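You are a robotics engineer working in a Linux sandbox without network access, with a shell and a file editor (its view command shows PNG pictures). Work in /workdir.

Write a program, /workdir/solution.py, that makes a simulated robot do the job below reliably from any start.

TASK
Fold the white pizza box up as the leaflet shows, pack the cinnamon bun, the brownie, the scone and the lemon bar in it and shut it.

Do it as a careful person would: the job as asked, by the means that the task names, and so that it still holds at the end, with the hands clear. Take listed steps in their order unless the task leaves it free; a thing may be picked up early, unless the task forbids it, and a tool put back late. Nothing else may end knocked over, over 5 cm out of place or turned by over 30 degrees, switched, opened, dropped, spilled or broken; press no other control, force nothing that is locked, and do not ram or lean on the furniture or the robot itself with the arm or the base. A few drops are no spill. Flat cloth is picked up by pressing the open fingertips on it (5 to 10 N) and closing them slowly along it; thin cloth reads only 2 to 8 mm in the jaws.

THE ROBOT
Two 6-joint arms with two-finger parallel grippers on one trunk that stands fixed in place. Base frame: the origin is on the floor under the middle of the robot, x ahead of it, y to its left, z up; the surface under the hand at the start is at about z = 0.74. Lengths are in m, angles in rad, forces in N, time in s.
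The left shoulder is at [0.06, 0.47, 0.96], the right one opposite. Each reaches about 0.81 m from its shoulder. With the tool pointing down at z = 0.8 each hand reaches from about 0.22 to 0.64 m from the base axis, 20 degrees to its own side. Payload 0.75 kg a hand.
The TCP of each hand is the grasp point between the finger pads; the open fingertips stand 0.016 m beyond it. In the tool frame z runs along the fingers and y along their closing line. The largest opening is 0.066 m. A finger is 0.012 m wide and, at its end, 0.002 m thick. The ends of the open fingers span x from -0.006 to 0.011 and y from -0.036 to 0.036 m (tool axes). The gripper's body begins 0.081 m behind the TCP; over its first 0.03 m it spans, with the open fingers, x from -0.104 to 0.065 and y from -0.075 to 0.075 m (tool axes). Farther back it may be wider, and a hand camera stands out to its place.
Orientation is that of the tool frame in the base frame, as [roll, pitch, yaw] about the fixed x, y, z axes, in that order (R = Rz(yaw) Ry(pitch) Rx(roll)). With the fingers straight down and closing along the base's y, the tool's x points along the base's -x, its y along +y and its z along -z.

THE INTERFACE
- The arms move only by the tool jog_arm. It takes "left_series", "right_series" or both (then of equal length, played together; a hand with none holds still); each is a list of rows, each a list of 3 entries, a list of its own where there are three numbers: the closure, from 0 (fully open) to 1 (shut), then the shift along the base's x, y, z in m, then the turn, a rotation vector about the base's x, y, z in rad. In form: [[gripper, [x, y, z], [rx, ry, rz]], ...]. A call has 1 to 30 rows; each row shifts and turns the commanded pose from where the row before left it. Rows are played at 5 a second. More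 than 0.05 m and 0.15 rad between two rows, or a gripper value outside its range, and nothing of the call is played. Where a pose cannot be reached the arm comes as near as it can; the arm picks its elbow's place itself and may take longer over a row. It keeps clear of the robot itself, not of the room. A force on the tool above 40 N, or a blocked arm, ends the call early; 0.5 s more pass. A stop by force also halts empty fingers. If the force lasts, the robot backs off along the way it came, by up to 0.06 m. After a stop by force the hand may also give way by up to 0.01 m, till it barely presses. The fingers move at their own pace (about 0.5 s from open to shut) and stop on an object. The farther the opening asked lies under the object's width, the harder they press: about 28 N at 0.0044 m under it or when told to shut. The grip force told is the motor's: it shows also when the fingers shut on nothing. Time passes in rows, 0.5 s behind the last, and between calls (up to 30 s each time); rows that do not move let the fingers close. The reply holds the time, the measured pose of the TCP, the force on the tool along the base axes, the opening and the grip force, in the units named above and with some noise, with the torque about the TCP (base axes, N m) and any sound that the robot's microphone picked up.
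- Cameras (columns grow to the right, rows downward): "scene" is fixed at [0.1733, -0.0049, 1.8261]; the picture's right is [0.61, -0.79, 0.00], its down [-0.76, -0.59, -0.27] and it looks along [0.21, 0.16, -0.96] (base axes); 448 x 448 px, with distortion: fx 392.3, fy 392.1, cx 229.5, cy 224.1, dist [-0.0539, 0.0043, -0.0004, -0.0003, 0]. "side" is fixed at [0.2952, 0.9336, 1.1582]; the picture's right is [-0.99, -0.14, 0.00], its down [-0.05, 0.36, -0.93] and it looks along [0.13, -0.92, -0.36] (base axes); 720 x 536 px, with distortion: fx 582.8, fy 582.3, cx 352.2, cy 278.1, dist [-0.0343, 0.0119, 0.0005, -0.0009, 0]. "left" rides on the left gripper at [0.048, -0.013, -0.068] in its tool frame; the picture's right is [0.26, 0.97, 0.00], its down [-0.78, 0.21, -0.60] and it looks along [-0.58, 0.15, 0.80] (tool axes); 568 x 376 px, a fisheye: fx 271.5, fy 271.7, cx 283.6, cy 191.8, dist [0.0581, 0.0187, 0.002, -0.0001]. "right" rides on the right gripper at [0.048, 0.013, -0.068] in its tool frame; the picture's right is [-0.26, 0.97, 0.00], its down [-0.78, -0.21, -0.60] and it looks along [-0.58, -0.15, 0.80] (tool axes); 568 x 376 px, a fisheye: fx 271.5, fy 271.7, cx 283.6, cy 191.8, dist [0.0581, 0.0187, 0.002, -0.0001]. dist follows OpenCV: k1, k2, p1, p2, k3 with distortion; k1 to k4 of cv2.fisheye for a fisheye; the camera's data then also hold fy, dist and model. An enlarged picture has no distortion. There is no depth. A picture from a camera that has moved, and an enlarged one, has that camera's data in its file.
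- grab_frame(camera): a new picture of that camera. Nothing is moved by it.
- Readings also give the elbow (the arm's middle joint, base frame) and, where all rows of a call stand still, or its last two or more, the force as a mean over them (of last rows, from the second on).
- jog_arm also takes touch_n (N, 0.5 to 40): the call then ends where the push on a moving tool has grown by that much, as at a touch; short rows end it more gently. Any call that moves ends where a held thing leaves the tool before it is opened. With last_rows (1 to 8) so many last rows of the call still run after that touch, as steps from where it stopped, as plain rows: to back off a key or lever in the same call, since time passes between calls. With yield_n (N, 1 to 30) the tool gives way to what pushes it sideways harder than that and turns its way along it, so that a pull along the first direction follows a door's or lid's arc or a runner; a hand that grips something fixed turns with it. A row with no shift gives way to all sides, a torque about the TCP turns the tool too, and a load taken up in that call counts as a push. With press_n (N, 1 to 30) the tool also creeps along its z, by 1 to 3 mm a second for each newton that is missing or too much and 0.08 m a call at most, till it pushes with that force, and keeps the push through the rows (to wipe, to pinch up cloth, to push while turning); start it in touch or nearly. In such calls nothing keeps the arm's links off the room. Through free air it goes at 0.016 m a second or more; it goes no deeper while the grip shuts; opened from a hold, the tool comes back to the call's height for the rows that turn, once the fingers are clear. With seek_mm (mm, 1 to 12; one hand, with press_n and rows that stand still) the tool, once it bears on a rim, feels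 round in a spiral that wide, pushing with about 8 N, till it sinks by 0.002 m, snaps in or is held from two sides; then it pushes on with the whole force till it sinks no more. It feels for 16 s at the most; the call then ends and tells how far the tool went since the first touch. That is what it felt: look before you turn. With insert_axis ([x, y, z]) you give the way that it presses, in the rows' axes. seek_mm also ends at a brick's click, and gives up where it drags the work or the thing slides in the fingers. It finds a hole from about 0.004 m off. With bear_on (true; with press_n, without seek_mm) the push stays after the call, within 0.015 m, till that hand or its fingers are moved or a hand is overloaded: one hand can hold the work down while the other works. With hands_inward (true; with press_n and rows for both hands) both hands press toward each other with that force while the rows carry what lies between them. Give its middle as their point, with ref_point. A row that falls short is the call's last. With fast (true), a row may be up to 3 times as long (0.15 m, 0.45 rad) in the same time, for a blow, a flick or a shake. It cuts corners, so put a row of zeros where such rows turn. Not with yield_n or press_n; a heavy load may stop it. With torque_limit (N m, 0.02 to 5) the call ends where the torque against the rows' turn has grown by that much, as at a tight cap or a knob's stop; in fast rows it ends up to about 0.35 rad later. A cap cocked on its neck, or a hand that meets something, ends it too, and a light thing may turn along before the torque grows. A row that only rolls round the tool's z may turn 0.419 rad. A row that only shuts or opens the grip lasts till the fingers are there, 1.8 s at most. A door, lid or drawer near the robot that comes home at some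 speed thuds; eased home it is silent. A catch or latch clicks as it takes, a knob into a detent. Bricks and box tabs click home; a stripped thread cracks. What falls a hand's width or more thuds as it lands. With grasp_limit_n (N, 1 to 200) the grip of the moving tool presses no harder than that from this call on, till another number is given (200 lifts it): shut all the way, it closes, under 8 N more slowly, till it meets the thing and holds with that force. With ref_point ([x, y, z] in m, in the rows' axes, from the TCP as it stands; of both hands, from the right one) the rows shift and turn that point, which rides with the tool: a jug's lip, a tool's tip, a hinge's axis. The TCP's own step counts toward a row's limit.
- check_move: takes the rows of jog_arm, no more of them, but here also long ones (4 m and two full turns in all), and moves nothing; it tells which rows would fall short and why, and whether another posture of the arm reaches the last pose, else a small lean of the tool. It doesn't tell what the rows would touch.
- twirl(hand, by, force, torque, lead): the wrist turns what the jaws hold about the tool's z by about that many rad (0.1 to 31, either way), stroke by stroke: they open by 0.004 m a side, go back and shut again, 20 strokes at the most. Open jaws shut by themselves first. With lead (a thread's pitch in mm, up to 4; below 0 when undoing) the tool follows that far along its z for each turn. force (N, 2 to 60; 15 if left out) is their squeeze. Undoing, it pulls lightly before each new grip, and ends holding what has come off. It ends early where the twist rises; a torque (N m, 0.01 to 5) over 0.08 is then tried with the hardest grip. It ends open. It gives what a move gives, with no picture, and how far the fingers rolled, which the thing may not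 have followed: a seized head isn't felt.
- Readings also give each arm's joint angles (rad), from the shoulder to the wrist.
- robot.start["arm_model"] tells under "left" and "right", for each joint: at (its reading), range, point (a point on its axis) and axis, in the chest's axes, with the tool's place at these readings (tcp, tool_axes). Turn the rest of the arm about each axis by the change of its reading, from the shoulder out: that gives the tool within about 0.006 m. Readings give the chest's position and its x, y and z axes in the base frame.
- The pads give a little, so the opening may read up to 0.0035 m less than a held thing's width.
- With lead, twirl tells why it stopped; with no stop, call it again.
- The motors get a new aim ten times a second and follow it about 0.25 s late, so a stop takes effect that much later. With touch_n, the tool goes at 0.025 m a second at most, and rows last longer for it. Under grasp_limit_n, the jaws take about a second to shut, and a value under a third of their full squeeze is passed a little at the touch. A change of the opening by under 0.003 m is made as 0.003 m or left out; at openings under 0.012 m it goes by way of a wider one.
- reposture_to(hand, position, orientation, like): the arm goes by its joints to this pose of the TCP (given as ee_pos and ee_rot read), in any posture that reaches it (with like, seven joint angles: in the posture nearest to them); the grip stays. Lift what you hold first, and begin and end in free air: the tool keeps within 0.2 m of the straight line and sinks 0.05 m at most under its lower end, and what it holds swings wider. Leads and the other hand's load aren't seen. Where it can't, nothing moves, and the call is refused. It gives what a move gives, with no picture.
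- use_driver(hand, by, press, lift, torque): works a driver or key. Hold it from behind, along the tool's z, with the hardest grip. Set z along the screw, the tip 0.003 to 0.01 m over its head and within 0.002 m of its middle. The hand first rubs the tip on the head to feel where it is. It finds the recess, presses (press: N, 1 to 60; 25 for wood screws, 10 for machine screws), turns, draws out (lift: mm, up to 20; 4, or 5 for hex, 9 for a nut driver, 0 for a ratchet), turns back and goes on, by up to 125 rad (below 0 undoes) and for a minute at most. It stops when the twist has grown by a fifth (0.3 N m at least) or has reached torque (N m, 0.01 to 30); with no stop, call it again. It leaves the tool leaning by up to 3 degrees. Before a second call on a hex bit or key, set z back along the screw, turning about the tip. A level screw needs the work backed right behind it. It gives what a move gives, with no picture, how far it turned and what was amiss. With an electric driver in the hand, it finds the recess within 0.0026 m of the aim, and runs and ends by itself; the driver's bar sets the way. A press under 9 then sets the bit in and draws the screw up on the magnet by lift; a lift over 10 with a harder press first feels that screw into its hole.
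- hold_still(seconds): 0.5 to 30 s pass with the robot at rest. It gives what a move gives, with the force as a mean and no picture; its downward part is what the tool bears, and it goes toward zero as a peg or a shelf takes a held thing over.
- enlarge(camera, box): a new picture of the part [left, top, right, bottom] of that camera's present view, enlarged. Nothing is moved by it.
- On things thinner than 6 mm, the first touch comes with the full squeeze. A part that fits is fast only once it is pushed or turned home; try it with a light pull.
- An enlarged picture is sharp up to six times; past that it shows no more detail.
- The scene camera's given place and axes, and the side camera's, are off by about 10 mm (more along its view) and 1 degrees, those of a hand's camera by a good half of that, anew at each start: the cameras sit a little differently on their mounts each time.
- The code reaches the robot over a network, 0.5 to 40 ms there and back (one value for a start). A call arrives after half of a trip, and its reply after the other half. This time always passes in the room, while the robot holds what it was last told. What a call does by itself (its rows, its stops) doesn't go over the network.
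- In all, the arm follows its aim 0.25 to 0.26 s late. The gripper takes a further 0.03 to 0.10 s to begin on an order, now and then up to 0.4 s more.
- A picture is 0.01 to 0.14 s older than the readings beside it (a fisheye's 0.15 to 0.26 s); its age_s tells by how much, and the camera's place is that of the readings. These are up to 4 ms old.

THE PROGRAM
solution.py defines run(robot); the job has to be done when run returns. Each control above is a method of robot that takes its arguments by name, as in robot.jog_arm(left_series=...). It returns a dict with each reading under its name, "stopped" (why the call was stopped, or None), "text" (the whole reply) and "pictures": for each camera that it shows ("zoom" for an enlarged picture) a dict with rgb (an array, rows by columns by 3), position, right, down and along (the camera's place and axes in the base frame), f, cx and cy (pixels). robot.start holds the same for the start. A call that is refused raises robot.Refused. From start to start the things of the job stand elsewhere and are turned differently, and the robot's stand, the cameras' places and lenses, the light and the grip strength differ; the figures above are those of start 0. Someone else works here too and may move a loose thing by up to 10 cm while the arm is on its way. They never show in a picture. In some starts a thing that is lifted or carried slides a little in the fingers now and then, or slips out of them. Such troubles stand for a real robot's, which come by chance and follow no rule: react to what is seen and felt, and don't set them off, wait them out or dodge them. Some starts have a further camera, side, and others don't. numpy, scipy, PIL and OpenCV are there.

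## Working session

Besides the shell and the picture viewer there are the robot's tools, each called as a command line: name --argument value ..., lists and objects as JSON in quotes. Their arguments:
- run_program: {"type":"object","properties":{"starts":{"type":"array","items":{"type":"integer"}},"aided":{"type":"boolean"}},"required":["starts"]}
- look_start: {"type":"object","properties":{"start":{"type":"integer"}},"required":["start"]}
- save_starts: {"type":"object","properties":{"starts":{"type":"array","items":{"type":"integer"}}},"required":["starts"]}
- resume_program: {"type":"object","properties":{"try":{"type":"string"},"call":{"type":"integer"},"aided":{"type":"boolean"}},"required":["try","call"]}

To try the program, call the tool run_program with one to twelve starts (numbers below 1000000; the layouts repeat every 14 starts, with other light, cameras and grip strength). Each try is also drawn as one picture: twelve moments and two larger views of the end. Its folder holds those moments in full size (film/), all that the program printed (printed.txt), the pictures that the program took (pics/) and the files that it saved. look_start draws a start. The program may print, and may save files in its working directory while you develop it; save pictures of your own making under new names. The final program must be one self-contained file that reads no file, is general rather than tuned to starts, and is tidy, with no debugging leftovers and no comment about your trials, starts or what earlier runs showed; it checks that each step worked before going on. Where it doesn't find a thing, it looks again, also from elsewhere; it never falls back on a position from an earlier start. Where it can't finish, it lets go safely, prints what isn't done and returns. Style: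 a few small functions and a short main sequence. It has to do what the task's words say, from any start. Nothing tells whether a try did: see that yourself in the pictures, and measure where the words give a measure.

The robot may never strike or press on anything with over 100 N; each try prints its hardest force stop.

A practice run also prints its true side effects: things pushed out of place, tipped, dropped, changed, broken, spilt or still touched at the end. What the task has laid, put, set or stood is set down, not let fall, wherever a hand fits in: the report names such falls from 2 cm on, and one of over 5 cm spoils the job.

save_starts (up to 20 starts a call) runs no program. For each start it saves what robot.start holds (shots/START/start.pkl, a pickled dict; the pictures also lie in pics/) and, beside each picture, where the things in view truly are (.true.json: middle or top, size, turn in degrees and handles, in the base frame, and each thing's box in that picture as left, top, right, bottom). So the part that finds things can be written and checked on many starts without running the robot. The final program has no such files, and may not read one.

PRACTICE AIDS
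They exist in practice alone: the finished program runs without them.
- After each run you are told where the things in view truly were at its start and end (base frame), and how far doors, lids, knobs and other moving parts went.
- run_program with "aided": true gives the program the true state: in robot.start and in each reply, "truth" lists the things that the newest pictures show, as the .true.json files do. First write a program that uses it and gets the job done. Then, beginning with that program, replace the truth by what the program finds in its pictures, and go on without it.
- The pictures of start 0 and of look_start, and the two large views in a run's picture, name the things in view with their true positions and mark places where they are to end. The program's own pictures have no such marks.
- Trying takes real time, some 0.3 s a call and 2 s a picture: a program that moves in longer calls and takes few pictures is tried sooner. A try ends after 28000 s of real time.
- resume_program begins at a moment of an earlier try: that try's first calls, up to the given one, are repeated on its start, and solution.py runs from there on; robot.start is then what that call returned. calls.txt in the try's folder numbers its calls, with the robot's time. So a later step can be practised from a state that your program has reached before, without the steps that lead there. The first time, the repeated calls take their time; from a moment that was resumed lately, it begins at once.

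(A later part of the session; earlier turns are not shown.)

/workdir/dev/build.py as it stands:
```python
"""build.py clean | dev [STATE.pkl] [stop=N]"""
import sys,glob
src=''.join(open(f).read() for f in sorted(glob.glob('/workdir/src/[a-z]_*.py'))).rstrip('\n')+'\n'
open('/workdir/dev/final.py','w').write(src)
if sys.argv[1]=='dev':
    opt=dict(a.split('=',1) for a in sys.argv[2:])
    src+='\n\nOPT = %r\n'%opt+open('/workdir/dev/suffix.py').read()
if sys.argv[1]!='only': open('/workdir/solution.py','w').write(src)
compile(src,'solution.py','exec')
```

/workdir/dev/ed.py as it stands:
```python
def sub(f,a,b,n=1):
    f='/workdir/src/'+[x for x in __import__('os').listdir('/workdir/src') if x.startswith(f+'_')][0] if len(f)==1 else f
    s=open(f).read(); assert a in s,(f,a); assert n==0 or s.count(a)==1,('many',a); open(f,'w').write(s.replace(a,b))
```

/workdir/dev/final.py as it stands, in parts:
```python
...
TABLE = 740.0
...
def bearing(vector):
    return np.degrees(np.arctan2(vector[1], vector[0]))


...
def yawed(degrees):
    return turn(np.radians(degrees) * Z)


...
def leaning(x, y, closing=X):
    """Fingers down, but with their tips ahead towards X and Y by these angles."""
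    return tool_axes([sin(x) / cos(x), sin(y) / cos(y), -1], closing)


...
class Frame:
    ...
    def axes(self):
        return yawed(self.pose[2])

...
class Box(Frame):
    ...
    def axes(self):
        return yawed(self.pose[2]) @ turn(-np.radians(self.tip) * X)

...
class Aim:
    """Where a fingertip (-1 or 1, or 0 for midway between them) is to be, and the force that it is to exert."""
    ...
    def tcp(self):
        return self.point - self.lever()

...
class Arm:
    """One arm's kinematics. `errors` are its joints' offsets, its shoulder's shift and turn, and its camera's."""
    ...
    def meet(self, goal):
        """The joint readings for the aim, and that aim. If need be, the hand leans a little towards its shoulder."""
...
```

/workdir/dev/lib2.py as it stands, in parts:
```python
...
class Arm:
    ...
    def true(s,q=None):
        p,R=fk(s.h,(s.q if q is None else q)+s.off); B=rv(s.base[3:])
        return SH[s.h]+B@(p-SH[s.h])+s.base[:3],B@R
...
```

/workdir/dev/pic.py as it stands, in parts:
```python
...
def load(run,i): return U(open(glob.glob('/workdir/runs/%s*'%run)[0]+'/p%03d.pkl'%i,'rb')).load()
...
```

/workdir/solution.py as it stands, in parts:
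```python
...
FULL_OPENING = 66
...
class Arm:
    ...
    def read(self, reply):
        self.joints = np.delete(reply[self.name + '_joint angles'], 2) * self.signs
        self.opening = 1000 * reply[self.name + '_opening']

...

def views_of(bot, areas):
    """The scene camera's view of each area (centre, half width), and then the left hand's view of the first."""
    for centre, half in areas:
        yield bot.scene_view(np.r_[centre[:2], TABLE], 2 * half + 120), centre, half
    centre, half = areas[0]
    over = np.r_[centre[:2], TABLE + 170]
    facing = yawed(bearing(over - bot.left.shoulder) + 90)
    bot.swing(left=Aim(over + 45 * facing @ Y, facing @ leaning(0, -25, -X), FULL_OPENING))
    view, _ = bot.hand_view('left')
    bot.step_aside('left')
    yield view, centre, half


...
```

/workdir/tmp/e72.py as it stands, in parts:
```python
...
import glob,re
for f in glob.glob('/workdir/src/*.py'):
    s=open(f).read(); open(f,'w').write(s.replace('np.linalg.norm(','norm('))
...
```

```bash
cd /workdir && cat > tmp/fb.py <<'EOF'
import sys,pickle; sys.path.insert(0,'/workdir/dev')
import numpy as np, final as F
from final import *
st=pickle.load(open('/workdir/shots/3/start.pkl','rb'))
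arm=Arm('left',st)
cam=np.array([48,-13,-68.]); look=np.array([-.58,.15,.8]); right=np.array([.26,.97,0]); down=np.array([-.78,.21,-.6])
for tw in (180,160,150,135,-160,-150,-135):
  for lean in (25,35):
    out=[]
    for c in [(390,20),(530,110),(600,170),(400,200),(560,-20),(450,300),(380,-36),(640,60)]:
        over=np.r_[c,TABLE+170]; facing=yawed(bearing(over-arm.shoulder)+90)
        g=Aim(over+45*facing@Y, facing@leaning(0,-lean,yawed(tw)@X),66)
        try: j,g2=arm.meet(g)
        except Failed: out.append('  --  '); continue
        e=g2.tcp()+g2.axes@cam; v=g2.axes.T@(np.r_[c,TABLE]-e)
        out.append('%3.0f,%3.0f'%(np.degrees(np.arctan2(v@right,v@look)),np.degrees(np.arctan2(v@down,v@look))))
    print(tw,lean,*out,sep=' | ')
EOF
python3 tmp/fb.py; python3 - <<'EOF'
import pickle,glob,numpy as np
for k in range(14):
    import json
    f=glob.glob(f'/workdir/shots/{k}/pics/*scene.true.json')
    if not f: print(k,'none'); continue
    d=json.load(open(f[0])); T=d if isinstance(d,list) else d.get('things',d)
    print(k,[(t['name'][:5],np.round(1000*np.array(t['centre'][:2])).astype(int).tolist()) for t in T if t['name'] in('cinnamon bun','brownie','scone','lemon bar')])
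EOF
```

```text
180 | 25 |   --   |   --   |   --   |   --   |   --   |   --   |   --   |   --  
180 | 35 |   --   |   --   |   --   |   --   |   --   |   --   |   --   |   --  
160 | 25 |   1,-20 |   1,-20 |   1,-20 |   1,-20 |   1,-20 |   1,-20 |   1,-20 |   1,-20
160 | 35 |   1,-14 |   1,-14 |   1,-14 |   1,-14 |   1,-14 |   1,-14 |   1,-14 |   1,-14
150 | 25 |   2,-20 |   2,-20 |   2,-20 |   2,-20 |   2,-20 |   2,-20 |   2,-20 |   2,-20
150 | 35 |   3,-14 |   3,-14 |   3,-14 |   3,-14 |   3,-14 |   3,-14 |   3,-14 |   3,-14
135 | 25 |   4,-21 |   4,-21 |   4,-21 |   4,-21 |   4,-21 |   4,-21 |   4,-21 |   4,-21
135 | 35 |   6,-15 |   6,-15 |   6,-15 |   6,-15 |   6,-15 |   6,-15 |   6,-15 |   6,-15
-160 | 25 |  -4,-21 |  -4,-21 |  -4,-21 |  -4,-21 |  -4,-21 |  -4,-21 |  -4,-21 |  -4,-21
-160 | 35 |  -7,-15 |  -7,-15 |  -7,-15 |  -7,-15 |  -7,-15 |  -7,-15 |  -7,-15 |  -7,-15
-150 | 25 |  -5,-22 |  -5,-22 |  -5,-22 |  -5,-22 |  -5,-22 |  -5,-22 |  -5,-22 |  -5,-22
-150 | 35 |  -9,-16 |  -9,-16 |  -9,-16 |  -9,-16 |  -9,-16 |  -9,-16 |  -9,-16 |  -9,-16
-135 | 25 |  -6,-23 |  -6,-23 |  -6,-23 |  -6,-23 |  -6,-23 |  -6,-23 |  -6,-23 |  -6,-23
-135 | 35 | -11,-19 | -11,-19 | -11,-19 | -11,-19 | -11,-19 | -11,-19 | -11,-19 | -11,-19
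0 [('cinna', [441, 375]), ('brown', [475, 293]), ('scone', [392, 254]), ('lemon', [356, 336])]
1 [('cinna', [442, 301]), ('brown', [356, 277]), ('scone', [328, 365]), ('lemon', [414, 390])]
2 [('cinna', [378, 405]), ('brown', [376, 316]), ('scone', [284, 315]), ('lemon', [285, 404])]
3 [('cinna', [485, 324]), ('brown', [481, 235]), ('scone', [389, 236]), ('lemon', [392, 325])]
4 [('cinna', [473, 325]), ('brown', [473, 236]), ('scone', [381, 233]), ('lemon', [380, 322])]
5 [('cinna', [458, 333]), ('brown', [470, 245]), ('scone', [379, 229]), ('lemon', [366, 317])]
6 [('cinna', [328, 352]), ('brown', [417, 355]), ('scone', [424, 264]), ('lemon', [335, 259])]
7 [('cinna', [484, 341]), ('brown', [478, 252]), ('scone', [386, 256]), ('lemon', [391, 345])]
8 [('cinna', [597, 25]), ('brown', [522, 74]), ('scone', [570, 152]), ('lemon', [645, 104])]
9 [('cinna', [576, 44]), ('brown', [506, 98]), ('scone', [559, 173]), ('lemon', [631, 120])]
10 [('cinna', [512, -48]), ('brown', [440, 4]), ('scone', [490, 81]), ('lemon', [563, 30])]
11 [('cinna', [267, 449]), ('brown', [355, 460]), ('scone', [370, 370]), ('lemon', [282, 357])]
12 [('cinna', [471, 129]), ('brown', [549, 171]), ('scone', [596, 92]), ('lemon', [518, 49])]
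13 [('cinna', [468, 335]), ('brown', [431, 254]), ('scone', [346, 289]), ('lemon', [382, 371])]
```

```bash
cd /workdir && sed -i 's/for tw in (180,160,150,135,-160,-150,-135)/for tw in (135,-135)/; s/for lean in (25,35)/for lean in (15,25,30)/; s/\[(390,20),(530,110).*\]:/[(390,20),(318,409),(385,333),(330,360),(430,280),(585,90),(500,17),(380,-36),(640,60),(260,450)]:/' tmp/fb.py && python3 tmp/fb.py
```

```text
135 | 15 |   0,-27 |   0,-27 |   0,-27 |   0,-27 |   0,-27 |   0,-27 |   0,-27 |   0,-27 |   3,-23 |   0,-27
135 | 25 |   4,-21 |   4,-21 |   4,-21 |   4,-21 |   4,-21 |   4,-21 |   4,-21 |   4,-21 |   4,-21 |   4,-21
135 | 30 |   5,-18 |   5,-18 |   5,-18 |   5,-18 |   5,-18 |   5,-18 |   5,-18 |   5,-18 |   5,-18 |   5,-18
-135 | 15 |   0,-27 |   0,-27 |   0,-27 |   0,-27 |   0,-27 |   0,-27 |   0,-27 |   0,-27 |  -4,-24 |   0,-27
-135 | 25 |  -6,-23 |  -6,-23 |  -6,-23 |  -6,-23 |  -6,-23 |  -6,-23 |  -6,-23 |  -6,-23 |  -6,-23 |  -6,-23
-135 | 30 |  -9,-21 |  -9,-21 |  -9,-21 |  -9,-21 |  -9,-21 |  -9,-21 |  -9,-21 |  -9,-21 |  -9,-21 |  -9,-21
```

```bash
cd /workdir && cat > tmp/e.py <<'EOF'
import sys; sys.path.insert(0,'/workdir/dev')
from ed import sub
import glob
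f=[g for g in glob.glob('/workdir/src/*.py') if 'def views_of' in open(g).read()][0]
sub(f,"Aim(over + 45 * facing @ Y, facing @ leaning(0, -25, -X), FULL_OPENING)","Aim(over + 45 * facing @ Y, facing @ leaning(0, -28, Y - X), FULL_OPENING)")
EOF
python3 tmp/e.py && python3 dev/build.py dev hand=1 state=/workdir/runs/070_start54/job19.state && grep -n "Y - X" solution.py
```

```text
1466:    bot.swing(left=Aim(over + 45 * facing @ Y, facing @ leaning(0, -28, Y - X), FULL_OPENING))
```

resume_program --try "070_start54" --call 397 --aided true

```text
start 54: the program ran to its end; ended at 1112 s after 172 calls; force stops 0; side effects: none; picture: runs/073_start54/film.png
truly, at the start (base frame, m): white pizza box middle [0.332, -0.161, 0.741], turned 153.0 degrees; cinnamon bun middle [0.471, 0.129, 0.762], turned -150.0 degrees; white pizza box inside top [0.331, -0.163, 0.743], turned 153.0 degrees; brownie middle [0.549, 0.171, 0.761], turned -144.0 degrees; scone middle [0.596, 0.092, 0.763], turned -130.0 degrees; lemon bar middle [0.518, 0.049, 0.76], turned -65.0 degrees; white pizza box front wall middle [0.38, -0.065, 0.741], turned to -0.0 degrees (shut 90.0, open 0.0); white pizza box right side middle [0.241, -0.115, 0.741], turned to -0.0 degrees (shut 90.0, open 0.0); white pizza box wall top middle [0.393, -0.04, 0.741], turned to -0.0 degrees (shut 90.0, open 0.0); white pizza box right front ear middle [0.289, -0.019, 0.741], turned to -0.0 degrees (shut 90.0, open 0.0); white pizza box left side middle [0.423, -0.207, 0.741], turned to -0.0 degrees (shut 90.0, open 0.0); white pizza box inner wall middle [0.406, -0.014, 0.741], turned to 0.0 degrees (shut 90.0, open 0.0); white pizza box left front ear middle [0.471, -0.112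, 0.741], turned to -0.0 degrees (shut 90.0, open 0.0); white pizza box back wall middle [0.283, -0.257, 0.741], turned to -0.0 degrees (shut 90.0, open 0.0); white pizza box right back ear middle [0.192, -0.21, 0.741], turned to 0.0 degrees (shut 90.0, open 0.0); white pizza box left back ear middle [0.374, -0.302, 0.741], turned to 0.0 degrees (shut 90.0, open 0.0)
truly, at the end (base frame, m): white pizza box middle [0.37, -0.041, 0.741], turned -179.0 degrees; cinnamon bun middle [0.344, -0.085, 0.755], turned 163.0 degrees; white pizza box inside top [0.37, -0.043, 0.743], turned -179.0 degrees; brownie middle [0.338, -0.018, 0.754], turned -178.0 degrees; scone middle [0.399, -0.013, 0.757], turned 178.0 degrees; lemon bar middle [0.403, -0.081, 0.753], turned -88.0 degrees; white pizza box right back ear middle [0.324, -0.12, 0.767], turned to 89.7 degrees (shut 90.0, open 0.0)
truly, parts that move: white pizza box front wall turns from 90 (shut) to 0 (open) degrees: -0 at the start, -0 to 90.5 on the way, 89.6 at the end; white pizza box right side turns from 90 (shut) to 0 (open) degrees: -0 at the start, -0 to 90.9 on the way, 89.6 at the end; white pizza box wall top turns from 90 (shut) to 0 (open) degrees: -0 at the start, -0 to 82.5 on the way, 82.5 at the end; white pizza box right front ear turns from 90 (shut) to 0 (open) degrees: -0 at the start, -0 to 90.3 on the way, 89.6 at the end; white pizza box left side turns from 90 (shut) to 0 (open) degrees: -0 at the start, -0 to 90.3 on the way, 89.6 at the end; white pizza box inner wall turns from 90 (shut) to 0 (open) degrees: 0 at the start, 0 to 98.6 on the way, 97.9 at the end; white pizza box left front ear turns from 90 (shut) to 0 (open) degrees: -0 at the start, -0 to 89.6 on the way, 89.6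 at the end; white pizza box back wall turns from 90 (shut) to 0 (open) degrees: -0 at the start, -0 to 90.5 on the way, 87.7 at the end
The box is folded, packed and shut.
```

```bash
cd /workdir && grep -E "JOB|food|!!|>>" runs/073_start54/trace.txt | cut -c1-170 | head -80
```

```text
JOB 19 pack the cinnamon bun call 397 0s
  food cinnamon bun 0.76 [475.  127.4 750. ] 0 err [ 3.  -1.6] yaw -149.0 tilt 0
  food cinnamon bun 0.75 [474.  128.4 750. ] 0 err [ 2.  -0.6] yaw -149.0 tilt 0
  food lemon bar 0.50 [517.   54.4 750. ] 115 err [-3.   5.4] yaw -65.0 tilt 0
  food brownie 0.90 [548.5 172.9 750. ] 35 err [-0.5  0.9] yaw -143.0 tilt 0
  food scone 0.17 [395.5  66.4 750. ] 0 err [-201.5  -26.6] yaw -130.0 tilt 0
  food cinnamon bun 0.73 [477.  126.4 750. ] 0 err [ 5.  -2.6] yaw -149.0 tilt 0
  food cinnamon bun 0.97 [345.8 -77.6 750. ] 0 err [-0.2  0.4] yaw 163.0 tilt 0
  food cinnamon bun 0.96 [346.8 -79.6 743. ] 0 err [ 0.8 -1.6] yaw 163.0 tilt 0
JOB 20 pack the lemon bar call 438 877s
  food lemon bar 0.82 [520.   49.4 750. ] 115 err [0.  0.4] yaw -65.0 tilt 0
  food lemon bar 0.82 [519.   49.4 750. ] 115 err [-1.   0.4] yaw -65.0 tilt 0
  food brownie 0.40 [470.5  -2.1 750. ] 35 err [ -78.5 -174.1] yaw -143.0 tilt 0
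  food scone 0.96 [596.5  93.9 750. ] 0 err [-0.5  0.9] yaw -130.0 tilt 0
  food lemon bar 0.69 [521.   47.4 750. ] 115 err [ 1.  -1.6] yaw -65.0 tilt 0
  food lemon bar 0.58 [403.1 -74.4 750. ] 95 err [-1.9  0.6] yaw -88.0 tilt 0
  food lemon bar 0.52 [405.1 -75.4 743. ] 95 err [ 0.1 -0.4] yaw -88.0 tilt 0
JOB 21 pack the brownie call 472 936s
  food brownie 0.88 [550.  173.9 750. ] 35 err [1.  1.9] yaw -143.0 tilt 0
  food brownie 0.85 [549.  172.9 750. ] 35 err [0.  0.9] yaw -143.0 tilt 0
  food scone 0.96 [596.5  94.4 750. ] 0 err [-0.5  1.4] yaw -130.0 tilt 0
  food brownie 0.79 [547.  174.9 750. ] 35 err [-2.   2.9] yaw -143.0 tilt 0
  food brownie 0.94 [337.8 -12.6 750. ] 0 err [-0.2  0.4] yaw -178.0 tilt 0
  food brownie 0.89 [337.8 -12.6 743. ] 0 err [-0.2  0.4] yaw -178.0 tilt 0
JOB 22 pack the scone call 506 996s
  food scone 0.95 [595.   94.4 750. ] 0 err [-2.   1.4] yaw -130.0 tilt 0
  food scone 0.95 [595.   94.4 750. ] 0 err [-2.   1.4] yaw -130.0 tilt 0
  food scone 0.93 [596.   94.4 750. ] 0 err [-1.   1.4] yaw -130.0 tilt 0
  food scone 0.97 [398.7  -5.8 750. ] 0 err [-2.3  0.2] yaw 178.0 tilt 0
  food scone 0.96 [400.7  -5.8 743. ] 0 err [-0.3  0.2] yaw 178.0 tilt 0
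JOB 23 shut the lid call 540 1056s
JOB 24 put the board back call 569 1112s
```

View /workdir/runs/073_start54/film.png

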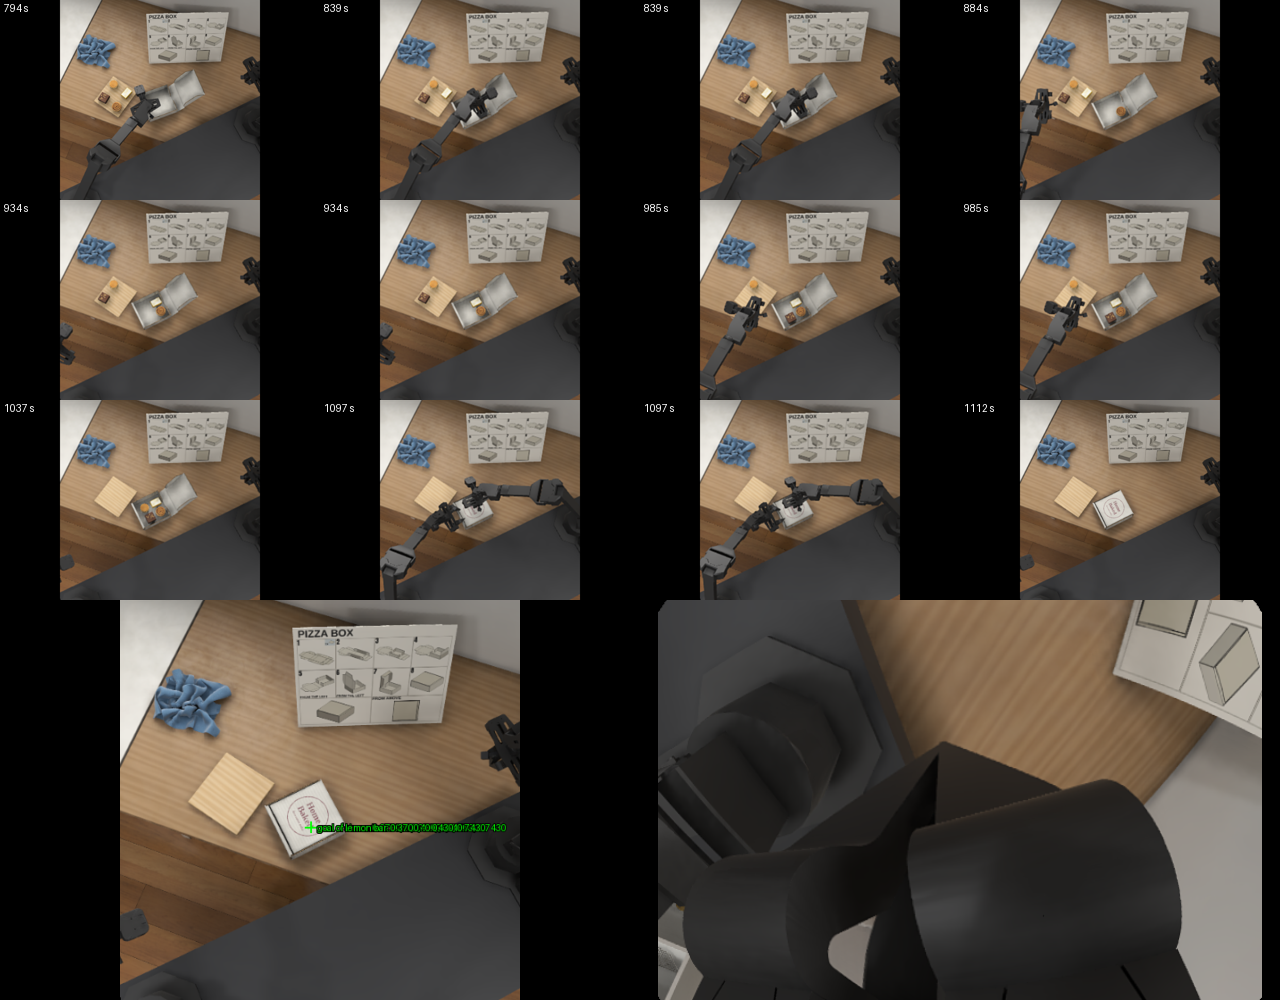

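```bash
cd /workdir && python3 dev/build.py clean && cp -r src src_074 && cp solution.py tmp/solution_074.py && md5sum solution.py && grep -nE "truth|open\(|pickle|OPT" solution.py
```

```text
655c4a3f63b64393c890e74d16f4c139  solution.py
```

run_program --starts '[140,141,142,143,144,145,146]'

```text
start 140: the program ran to its end; ended at 995 s after 503 calls; force stops 0; side effects: none; picture: runs/074_start140/film.png
truly, at the start (base frame, m): white pizza box middle [0.433, -0.027, 0.741], turned 160.0 degrees; cinnamon bun middle [0.44, 0.375, 0.762], turned 114.0 degrees; white pizza box inside top [0.433, -0.029, 0.743], turned 160.0 degrees; brownie middle [0.475, 0.293, 0.761], turned 120.0 degrees; scone middle [0.392, 0.254, 0.763], turned 134.0 degrees; lemon bar middle [0.356, 0.336, 0.76], turned -161.0 degrees; white pizza box right side middle [0.337, 0.007, 0.741], turned to -0.0 degrees (shut 90.0, open 0.0); white pizza box right back ear middle [0.302, -0.093, 0.741], turned to 0.0 degrees (shut 90.0, open 0.0); white pizza box right front ear middle [0.374, 0.108, 0.741], turned to -0.0 degrees (shut 90.0, open 0.0); white pizza box back wall middle [0.397, -0.128, 0.741], turned to -0.0 degrees (shut 90.0, open 0.0); bun board middle [0.416, 0.315, 0.745], turned -66.0 degrees; white pizza box right lid wing middle [0.276, -0.196, 0.741], turned to 0.0 degrees (shut 90.0, open 0.0); white pizza box front wall middle [0.47, 0.074, 0.741], turned to -0.0 degrees (shut 90.0, open 0.0); white pizza box wall top middle [0.479, 0.101, 0.741], turned to -0.0 degrees (shut 90.0, open 0.0); white pizza box lid middle [0.363, -0.224, 0.741], turned to 0.0 degrees (shut 90.0, open 0.0); white pizza box inner wall middle [0.489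, 0.128, 0.741], turned to 0.0 degrees (shut 90.0, open 0.0)
truly, at the end (base frame, m): white pizza box middle [0.37, 0.02, 0.741], turned -178.0 degrees; cinnamon bun middle [0.347, -0.027, 0.755], turned 43.0 degrees; white pizza box inside top [0.37, 0.019, 0.743], turned -178.0 degrees; brownie middle [0.333, 0.041, 0.754], turned 94.0 degrees; scone middle [0.393, 0.048, 0.757], turned 79.0 degrees; lemon bar middle [0.403, -0.019, 0.753], turned 92.0 degrees; bun board middle [0.416, 0.315, 0.745], turned -66.0 degrees; white pizza box wall top middle [0.367, 0.099, 0.793], turned to 83.5 degrees (shut 90.0, open 0.0)
truly, parts that move: white pizza box right side turns from 90 (shut) to 0 (open) degrees: -0 at the start, -0 to 154.1 on the way, 89.6 at the end; white pizza box right back ear turns from 90 (shut) to 0 (open) degrees: 0 at the start, -56.3 to 154.1 on the way, 89.7 at the end; white pizza box right front ear turns from 90 (shut) to 0 (open) degrees: -0 at the start, -56.3 to 159.2 on the way, 89.6 at the end; white pizza box back wall turns from 90 (shut) to 0 (open) degrees: -0 at the start, -2.1 to 90.5 on the way, 87.7 at the end; white pizza box right lid wing turns from 90 (shut) to 0 (open) degrees: 0 at the start, 0 to 154.6 on the way, 91 at the end; white pizza box front wall turns from 90 (shut) to 0 (open) degrees: -0 at the start, -0 to 91 on the way, 89.5 at the end; white pizza box wall top turns from 90 (shut) to 0 (open) degrees: -0 at the start, -0.1 to 97.7 on the way, 83.5 at the end; white pizza box lid turns from 90 (shut) to 0 (open) degrees: 0 at the start, -2.5 to 94.4 on the way, 94.3 at the end
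Could not crease the near wing yet.
The box is folded, packed and shut.

start 141: the program ran to its end; ended at 955 s after 488 calls; force stops 0; side effects: none; picture: runs/074_start141/film.png
truly, at the start (base frame, m): white pizza box middle [0.39, 0.006, 0.741], turned 180.0 degrees; cinnamon bun middle [0.442, 0.301, 0.762], turned 17.0 degrees; white pizza box inside top [0.39, 0.004, 0.743], turned 180.0 degrees; brownie middle [0.356, 0.277, 0.761], turned 23.0 degrees; scone middle [0.328, 0.365, 0.763], turned 37.0 degrees; lemon bar middle [0.414, 0.39, 0.76], turned 102.0 degrees; white pizza box right side middle [0.287, 0.006, 0.741], turned to -0.0 degrees (shut 90.0, open 0.0); white pizza box back wall middle [0.389, -0.101, 0.741], turned to -0.0 degrees (shut 90.0, open 0.0); white pizza box right back ear middle [0.287, -0.101, 0.741], turned to 0.0 degrees (shut 90.0, open 0.0); white pizza box front wall middle [0.39, 0.113, 0.741], turned to -0.0 degrees (shut 90.0, open 0.0); white pizza box left side middle [0.492, 0.006, 0.741], turned to -0.0 degrees (shut 90.0, open 0.0); white pizza box right front ear middle [0.288, 0.114, 0.741], turned to -0.0 degrees (shut 90.0, open 0.0); bun board middle [0.385, 0.333, 0.745], turned -163.0 degrees; white pizza box wall top middle [0.39, 0.142, 0.741], turned to -0.0 degrees (shut 90.0, open 0.0); white pizza box left back ear middle [0.491, -0.101, 0.741], turned to 0.0 degrees (shut 90.0, open 0.0); white pizza box inner wall middle [0.39, 0.171, 0.741], turned to 0.0 degrees (shut 90.0, open 0.0)
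truly, at the end (base frame, m): white pizza box middle [0.38, 0.02, 0.741], turned -178.0 degrees; cinnamon bun middle [0.355, -0.027, 0.755], turned -45.0 degrees; white pizza box inside top [0.38, 0.019, 0.743], turned -178.0 degrees; brownie middle [0.347, 0.04, 0.754], turned 3.0 degrees; scone middle [0.407, 0.045, 0.757], turned -31.0 degrees; lemon bar middle [0.414, -0.015, 0.753], turned 92.0 degrees; bun board middle [0.385, 0.333, 0.745], turned -163.0 degrees
truly, parts that move: white pizza box right side turns from 90 (shut) to 0 (open) degrees: -0 at the start, -0 to 154.7 on the way, 89.6 at the end; white pizza box back wall turns from 90 (shut) to 0 (open) degrees: -0 at the start, -1.8 to 90.5 on the way, 88.1 at the end; white pizza box right back ear turns from 90 (shut) to 0 (open) degrees: 0 at the start, -58.5 to 156.5 on the way, 89.5 at the end; white pizza box front wall turns from 90 (shut) to 0 (open) degrees: -0 at the start, -0 to 91.4 on the way, 89.5 at the end; white pizza box left side turns from 90 (shut) to 0 (open) degrees: -0 at the start, -0 to 151.5 on the way, 89.5 at the end; white pizza box right front ear turns from 90 (shut) to 0 (open) degrees: -0 at the start, -58.5 to 157.4 on the way, 89.6 at the end; white pizza box wall top turns from 90 (shut) to 0 (open) degrees: -0 at the start, -0.3 to 97.4 on the way, 83.8 at the end; white pizza box left back ear turns from 90 (shut) to 0 (open) degrees: 0 at the start, -45.9 to 154 on the way, 90.3 at the end
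Could not crease the near wing yet.
The box is folded, packed and shut.

start 142: the program ran to its end; ended at 969 s after 497 calls; force stops 0; side effects: none; picture: runs/074_start142/film.png
truly, at the start (base frame, m): white pizza box middle [0.418, -0.05, 0.741], turned 150.0 degrees; cinnamon bun middle [0.378, 0.405, 0.762], turned 90.0 degrees; white pizza box inside top [0.417, -0.051, 0.743], turned 150.0 degrees; brownie middle [0.376, 0.316, 0.761], turned 96.0 degrees; scone middle [0.284, 0.315, 0.763], turned 110.0 degrees; lemon bar middle [0.285, 0.404, 0.76], turned 175.0 degrees; white pizza box right side middle [0.329, 0.002, 0.741], turned to -0.0 degrees (shut 90.0, open 0.0); white pizza box right back ear middle [0.275, -0.09, 0.741], turned to 0.0 degrees (shut 90.0, open 0.0); white pizza box right front ear middle [0.384, 0.094, 0.741], turned to -0.0 degrees (shut 90.0, open 0.0); white pizza box back wall middle [0.363, -0.143, 0.741], turned to -0.0 degrees (shut 90.0, open 0.0); white pizza box front wall middle [0.472, 0.043, 0.741], turned to -0.0 degrees (shut 90.0, open 0.0); white pizza box wall top middle [0.486, 0.067, 0.741], turned to -0.0 degrees (shut 90.0, open 0.0); white pizza box right lid wing middle [0.231, -0.187, 0.741], turned to 0.0 degrees (shut 90.0, open 0.0); white pizza box inner wall middle [0.501, 0.092, 0.741], turned to 0.0 degrees (shut 90.0, open 0.0); white pizza box lid middle [0.312, -0.23, 0.741], turned to 0.0 degrees (shut 90.0, open 0.0); white pizza box left side middle [0.506, -0.102, 0.741], turned to -0.0 degrees (shut 90.0, open 0.0)
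truly, at the end (base frame, m): white pizza box middle [0.392, 0.017, 0.741], turned 179.0 degrees; cinnamon bun middle [0.364, -0.026, 0.755], turned -17.0 degrees; white pizza box inside top [0.392, 0.015, 0.743], turned 179.0 degrees; brownie middle [0.359, 0.039, 0.754], turned 0.0 degrees; scone middle [0.421, 0.041, 0.756], turned 52.0 degrees; lemon bar middle [0.423, -0.023, 0.753], turned 89.0 degrees; bun board middle [0.331, 0.36, 0.745], turned -90.0 degrees; towel middle [0.518, 0.535, 0.756], its own corners [[0.572, 0.636, 0.745], [0.435, 0.614, 0.742], [0.442, 0.417, 0.743], [0.594, 0.466, 0.741]], 26% lying open
truly, parts that move: white pizza box right side turns from 90 (shut) to 0 (open) degrees: -0 at the start, -0 to 152.5 on the way, 89.6 at the end; white pizza box right back ear turns from 90 (shut) to 0 (open) degrees: 0 at the start, -50.6 to 156.2 on the way, 89.7 at the end; white pizza box right front ear turns from 90 (shut) to 0 (open) degrees: -0 at the start, -50.7 to 156.9 on the way, 89.6 at the end; white pizza box back wall turns from 90 (shut) to 0 (open) degrees: -0 at the start, -1.8 to 90.6 on the way, 87.7 at the end; white pizza box front wall turns from 90 (shut) to 0 (open) degrees: -0 at the start, -0 to 91.2 on the way, 89.5 at the end; white pizza box wall top turns from 90 (shut) to 0 (open) degrees: -0 at the start, -0.1 to 96.9 on the way, 83.7 at the end; white pizza box right lid wing turns from 90 (shut) to 0 (open) degrees: 0 at the start, 0 to 154.5 on the way, 91.1 at the end; white pizza box inner wall turns from 90 (shut) to 0 (open) degrees: 0 at the start, 0 to 110.7 on the way, 96.7 at the end
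The box is folded, packed and shut.

start 143: the program ran to its end; ended at 1018 s after 536 calls; force stops 1, the hardest at 47 N; side effects: none; picture: runs/074_start143/film.png
truly, at the start (base frame, m): white pizza box middle [0.4, -0.003, 0.741], turned -151.0 degrees; cinnamon bun middle [0.485, 0.324, 0.762], turned 89.0 degrees; white pizza box inside top [0.401, -0.004, 0.743], turned -151.0 degrees; brownie middle [0.481, 0.235, 0.761], turned 95.0 degrees; scone middle [0.389, 0.236, 0.763], turned 109.0 degrees; lemon bar middle [0.392, 0.325, 0.76], turned 174.0 degrees; bun board middle [0.437, 0.28, 0.745], turned -91.0 degrees; white pizza box right side middle [0.311, -0.053, 0.741], turned to -0.0 degrees (shut 90.0, open 0.0); white pizza box right front ear middle [0.258, 0.041, 0.741], turned to -0.0 degrees (shut 90.0, open 0.0); white pizza box front wall middle [0.348, 0.091, 0.741], turned to -0.0 degrees (shut 90.0, open 0.0); white pizza box wall top middle [0.333, 0.116, 0.741], turned to -0.0 degrees (shut 90.0, open 0.0); white pizza box inner wall middle [0.319, 0.141, 0.741], turned to -0.0 degrees (shut 90.0, open 0.0); white pizza box right back ear middle [0.363, -0.146, 0.741], turned to 0.0 degrees (shut 90.0, open 0.0); white pizza box back wall middle [0.453, -0.096, 0.741], turned to -0.0 degrees (shut 90.0, open 0.0); towel middle [0.618, 0.485, 0.756], its own corners [[0.672, 0.586, 0.745], [0.535, 0.564, 0.742], [0.542, 0.367, 0.743], [0.694, 0.416, 0.741]], 26% lying open; white pizza box left side middle [0.489, 0.047, 0.741], turned to -0.0 degrees (shut 90.0, open 0.0)
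truly, at the end (base frame, m): white pizza box middle [0.389, 0.017, 0.741], turned 180.0 degrees; cinnamon bun middle [0.363, -0.021, 0.755], turned -32.0 degrees; white pizza box inside top [0.389, 0.016, 0.743], turned 180.0 degrees; brownie middle [0.357, 0.045, 0.754], turned 1.0 degrees; scone middle [0.418, 0.043, 0.757], turned 56.0 degrees; lemon bar middle [0.423, -0.02, 0.753], turned 90.0 degrees; bun board middle [0.437, 0.28, 0.745], turned -91.0 degrees
truly, parts that move: white pizza box right side turns from 90 (shut) to 0 (open) degrees: -0 at the start, -0 to 153.1 on the way, 89.6 at the end; white pizza box right front ear turns from 90 (shut) to 0 (open) degrees: -0 at the start, -53 to 155.4 on the way, 89.6 at the end; white pizza box front wall turns from 90 (shut) to 0 (open) degrees: -0 at the start, -0 to 91.4 on the way, 89.6 at the end; white pizza box wall top turns from 90 (shut) to 0 (open) degrees: -0 at the start, -0.2 to 96.9 on the way, 83.5 at the end; white pizza box inner wall turns from 90 (shut) to 0 (open) degrees: -0 at the start, -0 to 109.4 on the way, 96.9 at the end; white pizza box right back ear turns from 90 (shut) to 0 (open) degrees: 0 at the start, -53 to 156.3 on the way, 89.7 at the end; white pizza box back wall turns from 90 (shut) to 0 (open) degrees: -0 at the start, -1.8 to 90.5 on the way, 87.7 at the end; white pizza box left side turns from 90 (shut) to 0 (open) degrees: -0 at the start, -0 to 147.5 on the way, 89.6 at the end
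Could not slide the blank into reach: stopped in row 3 (left hand): the force on the tool passed its limit at 47 N (the readings are from after the stop); the commanded pose is now the measured one.
Could not crease the near wing yet.
Could not pack the lemon bar: the lemon bar is not under the hand.
The box is folded, packed and shut.

start 144: the program ran to its end; ended at 919 s after 469 calls; force stops 0; side effects: none; picture: runs/074_start144/film.png
truly, at the start (base frame, m): white pizza box middle [0.369, -0.051, 0.741], turned -174.0 degrees; cinnamon bun middle [0.473, 0.325, 0.762], turned 91.0 degrees; white pizza box inside top [0.369, -0.053, 0.743], turned -174.0 degrees; brownie middle [0.473, 0.236, 0.761], turned 97.0 degrees; scone middle [0.381, 0.233, 0.763], turned 111.0 degrees; lemon bar middle [0.38, 0.322, 0.76], turned 176.0 degrees; white pizza box right side middle [0.268, -0.063, 0.741], turned to -0.0 degrees (shut 90.0, open 0.0); white pizza box right front ear middle [0.256, 0.044, 0.741], turned to -0.0 degrees (shut 90.0, open 0.0); bun board middle [0.427, 0.279, 0.745], turned -89.0 degrees; white pizza box front wall middle [0.357, 0.055, 0.741], turned to -0.0 degrees (shut 90.0, open 0.0); white pizza box wall top middle [0.354, 0.084, 0.741], turned to -0.0 degrees (shut 90.0, open 0.0); white pizza box right back ear middle [0.28, -0.169, 0.741], turned to 0.0 degrees (shut 90.0, open 0.0); white pizza box inner wall middle [0.351, 0.112, 0.741], turned to 0.0 degrees (shut 90.0, open 0.0); white pizza box back wall middle [0.381, -0.158, 0.741], turned to -0.0 degrees (shut 90.0, open 0.0); white pizza box left side middle [0.471, -0.04, 0.741], turned to -0.0 degrees (shut 90.0, open 0.0); white pizza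 box left front ear middle [0.459, 0.067, 0.741], turned to -0.0 degrees (shut 90.0, open 0.0)
truly, at the end (base frame, m): white pizza box middle [0.391, 0.017, 0.741], turned 179.0 degrees; cinnamon bun middle [0.365, -0.024, 0.755], turned 18.0 degrees; white pizza box inside top [0.391, 0.015, 0.743], turned 179.0 degrees; brownie middle [0.359, 0.044, 0.754], turned 0.0 degrees; scone middle [0.421, 0.044, 0.757], turned 57.0 degrees; lemon bar middle [0.424, -0.021, 0.753], turned 91.0 degrees; bun board middle [0.427, 0.279, 0.745], turned -89.0 degrees
truly, parts that move: white pizza box right side turns from 90 (shut) to 0 (open) degrees: -0 at the start, -0 to 154.9 on the way, 89.9 at the end; white pizza box right front ear turns from 90 (shut) to 0 (open) degrees: -0 at the start, -58.9 to 157.9 on the way, 89.6 at the end; white pizza box front wall turns from 90 (shut) to 0 (open) degrees: -0 at the start, -0 to 91.8 on the way, 89.5 at the end; white pizza box wall top turns from 90 (shut) to 0 (open) degrees: -0 at the start, -0.1 to 97.3 on the way, 84 at the end; white pizza box right back ear turns from 90 (shut) to 0 (open) degrees: 0 at the start, -58.9 to 153.2 on the way, 89.5 at the end; white pizza box inner wall turns from 90 (shut) to 0 (open) degrees: 0 at the start, 0 to 106.8 on the way, 96.4 at the end; white pizza box back wall turns from 90 (shut) to 0 (open) degrees: -0 at the start, -1.8 to 90.5 on the way, 87.6 at the end; white pizza box left side turns from 90 (shut) to 0 (open) degrees: -0 at the start, -0 to 148.6 on the way, 89.6 at the end
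The box is folded, packed and shut.

start 145: the program ran to its end; ended at 924 s after 471 calls; force stops 0; side effects: none; picture: runs/074_start145/film.png
truly, at the start (base frame, m): white pizza box middle [0.471, -0.064, 0.741], turned -162.0 degrees; cinnamon bun middle [0.458, 0.333, 0.762], turned 99.0 degrees; white pizza box inside top [0.471, -0.066, 0.743], turned -162.0 degrees; brownie middle [0.47, 0.245, 0.761], turned 105.0 degrees; scone middle [0.379, 0.229, 0.763], turned 119.0 degrees; lemon bar middle [0.366, 0.317, 0.76], turned -176.0 degrees; bun board middle [0.419, 0.281, 0.745], turned -81.0 degrees; white pizza box right front ear middle [0.34, 0.006, 0.741], turned to -0.0 degrees (shut 90.0, open 0.0); white pizza box right side middle [0.374, -0.096, 0.741], turned to -0.0 degrees (shut 90.0, open 0.0); white pizza box front wall middle [0.437, 0.038, 0.741], turned to -0.0 degrees (shut 90.0, open 0.0); white pizza box wall top middle [0.428, 0.065, 0.741], turned to -0.0 degrees (shut 90.0, open 0.0); white pizza box inner wall middle [0.419, 0.092, 0.741], turned to 0.0 degrees (shut 90.0, open 0.0); white pizza box right back ear middle [0.408, -0.198, 0.741], turned to 0.0 degrees (shut 90.0, open 0.0); towel middle [0.618, 0.485, 0.756], its own corners [[0.672, 0.586, 0.745], [0.535, 0.564, 0.742], [0.542, 0.367, 0.743], [0.694, 0.416, 0.741]], 26% lying open; white pizza box left front ear middle [0.534, 0.07, 0.741], turned to -0.0 degrees (shut 90.0, open 0.0); white pizza box back wall middle [0.505, -0.166, 0.741], turned to -0.0 degrees (shut 90.0, open 0.0)
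truly, at the end (base frame, m): white pizza box middle [0.374, 0.02, 0.741], turned 180.0 degrees; cinnamon bun middle [0.348, -0.023, 0.755], turned 28.0 degrees; white pizza box inside top [0.374, 0.018, 0.743], turned 180.0 degrees; brownie middle [0.341, 0.042, 0.754], turned -1.0 degrees; scone middle [0.404, 0.044, 0.757], turned 73.0 degrees; lemon bar middle [0.407, -0.02, 0.753], turned 89.0 degrees; bun board middle [0.419, 0.281, 0.745], turned -81.0 degrees
truly, parts that move: white pizza box right front ear turns from 90 (shut) to 0 (open) degrees: -0 at the start, -51.6 to 154.5 on the way, 89.6 at the end; white pizza box right side turns from 90 (shut) to 0 (open) degrees: -0 at the start, -0 to 152.7 on the way, 89.6 at the end; white pizza box front wall turns from 90 (shut) to 0 (open) degrees: -0 at the start, -0 to 91 on the way, 89.5 at the end; white pizza box wall top turns from 90 (shut) to 0 (open) degrees: -0 at the start, -0.2 to 97.7 on the way, 89.5 at the end; white pizza box inner wall turns from 90 (shut) to 0 (open) degrees: 0 at the start, 0 to 110 on the way, 90.9 at the end; white pizza box right back ear turns from 90 (shut) to 0 (open) degrees: 0 at the start, -51.6 to 153.9 on the way, 89.7 at the end; white pizza box left front ear turns from 90 (shut) to 0 (open) degrees: -0 at the start, -57.2 to 156 on the way, 89.6 at the end; white pizza box back wall turns from 90 (shut) to 0 (open) degrees: -0 at the start, -1.9 to 90.5 on the way, 87.7 at the end
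The box is folded, packed and shut.

start 146: the program ran to its end; ended at 994 s after 511 calls; force stops 0; side effects: none; picture: runs/074_start146/film.png
truly, at the start (base frame, m): white pizza box middle [0.449, -0.088, 0.741], turned 157.0 degrees; cinnamon bun middle [0.328, 0.352, 0.762], turned -176.0 degrees; white pizza box inside top [0.448, -0.09, 0.743], turned 157.0 degrees; brownie middle [0.417, 0.356, 0.761], turned -170.0 degrees; scone middle [0.424, 0.264, 0.763], turned -156.0 degrees; lemon bar middle [0.335, 0.259, 0.76], turned -91.0 degrees; white pizza box right side middle [0.355, -0.048, 0.741], turned to -0.0 degrees (shut 90.0, open 0.0); bun board middle [0.376, 0.308, 0.745], turned 4.0 degrees; white pizza box right back ear middle [0.313, -0.147, 0.741], turned to 0.0 degrees (shut 90.0, open 0.0); white pizza box right front ear middle [0.397, 0.051, 0.741], turned to -0.0 degrees (shut 90.0, open 0.0); white pizza box back wall middle [0.407, -0.187, 0.741], turned to -0.0 degrees (shut 90.0, open 0.0); white pizza box front wall middle [0.491, 0.01, 0.741], turned to -0.0 degrees (shut 90.0, open 0.0); white pizza box right lid wing middle [0.282, -0.248, 0.741], turned to 0.0 degrees (shut 90.0, open 0.0); white pizza box wall top middle [0.503, 0.037, 0.741], turned to -0.0 degrees (shut 90.0, open 0.0); white pizza box inner wall middle [0.514, 0.063, 0.741], turned to 0.0 degrees (shut 90.0, open 0.0); white pizza box lid middle [0.367, -0.281, 0.741], turned to 0.0 degrees (shut 90.0, open 0.0)
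truly, at the end (base frame, m): white pizza box middle [0.384, 0.022, 0.741], turned -179.0 degrees; cinnamon bun middle [0.358, -0.024, 0.755], turned 117.0 degrees; white pizza box inside top [0.384, 0.02, 0.743], turned -179.0 degrees; brownie middle [0.349, 0.045, 0.754], turned 94.0 degrees; scone middle [0.411, 0.052, 0.757], turned 143.0 degrees; lemon bar middle [0.418, -0.016, 0.753], turned -89.0 degrees; bun board middle [0.376, 0.308, 0.745], turned 4.0 degrees
truly, parts that move: white pizza box right side turns from 90 (shut) to 0 (open) degrees: -0 at the start, -0 to 155.2 on the way, 89.8 at the end; white pizza box right back ear turns from 90 (shut) to 0 (open) degrees: 0 at the start, -60 to 153.9 on the way, 89.5 at the end; white pizza box right front ear turns from 90 (shut) to 0 (open) degrees: -0 at the start, -60 to 155.8 on the way, 89.6 at the end; white pizza box back wall turns from 90 (shut) to 0 (open) degrees: -0 at the start, -2 to 90.5 on the way, 87.7 at the end; white pizza box front wall turns from 90 (shut) to 0 (open) degrees: -0 at the start, -0 to 91.8 on the way, 89.5 at the end; white pizza box right lid wing turns from 90 (shut) to 0 (open) degrees: 0 at the start, 0 to 157.1 on the way, 92 at the end; white pizza box wall top turns from 90 (shut) to 0 (open) degrees: -0 at the start, -0.4 to 97.5 on the way, 86.7 at the end; white pizza box inner wall turns from 90 (shut) to 0 (open) degrees: 0 at the start, 0 to 106.3 on the way, 93.7 at the end
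The box is folded, packed and shut.
```

```bash
cd /workdir && ls runs/074_start143 runs/074_start143/film && ls runs/074_start143/pics | tail -8 && cat > tmp/ends.py <<'EOF'
import sys,glob,cv2,numpy as np
ims=[]
for r in sys.argv[1:]:
    fs=sorted(glob.glob(f'/workdir/runs/{r}/pics/*zoom*.png'))
    im=cv2.resize(cv2.imread(fs[-1]),(400,400),interpolation=cv2.INTER_AREA)
    cv2.putText(im,r[4:],(5,20),0,0.6,(0,255,0),2); ims.append(im)
while len(ims)%4: ims.append(ims[0]*0)
cv2.imwrite('/workdir/tmp/m.png',np.vstack([np.hstack(ims[k:k+4]) for k in range(0,len(ims),4)]))
EOF
python3 tmp/ends.py $(ls runs | grep 074_); sed -n 1,30p runs/074_start143/calls.txt | cut -c1-200
```

```text
runs/074_start143:
calls.txt
film
film.png
pics
printed.txt
solution.py

runs/074_start143/film:
00_0s.png
01_32s.png
02_62s.png
03_104s.png
04_155s.png
05_224s.png
06_349s.png
07_486s.png
08_639s.png
09_754s.png
10_888s.png
11_1018s.png
568_zoom.json
568_zoom.png
573_zoom.json
573_zoom.png
579_zoom.json
579_zoom.png
589_zoom.json
589_zoom.png
1 2.0 s reposture_to
2 4.8 s reposture_to
3 4.8 s grab_frame
4 5.0 s enlarge
5 6.7 s jog_arm
6 7.5 s reposture_to
7 8.2 s reposture_to
8 8.2 s enlarge
9 8.9 s grab_frame
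10 9.0 s enlarge
11 12.6 s jog_arm
12 12.6 s enlarge
13 14.5 s jog_arm
14 16.0 s jog_arm
15 17.5 s hold_still
16 19.2 s jog_arm
17 20.6 s jog_arm
18 23.7 s jog_arm
19 24.5 s reposture_to
20 26.0 s jog_arm
21 27.3 s jog_arm
22 30.1 s jog_arm
23 30.8 s reposture_to
24 30.8 s enlarge
25 32.4 s jog_arm
26 33.1 s reposture_to
27 33.9 s reposture_to
28 33.9 s enlarge
29 34.5 s grab_frame
30 34.6 s enlarge
```

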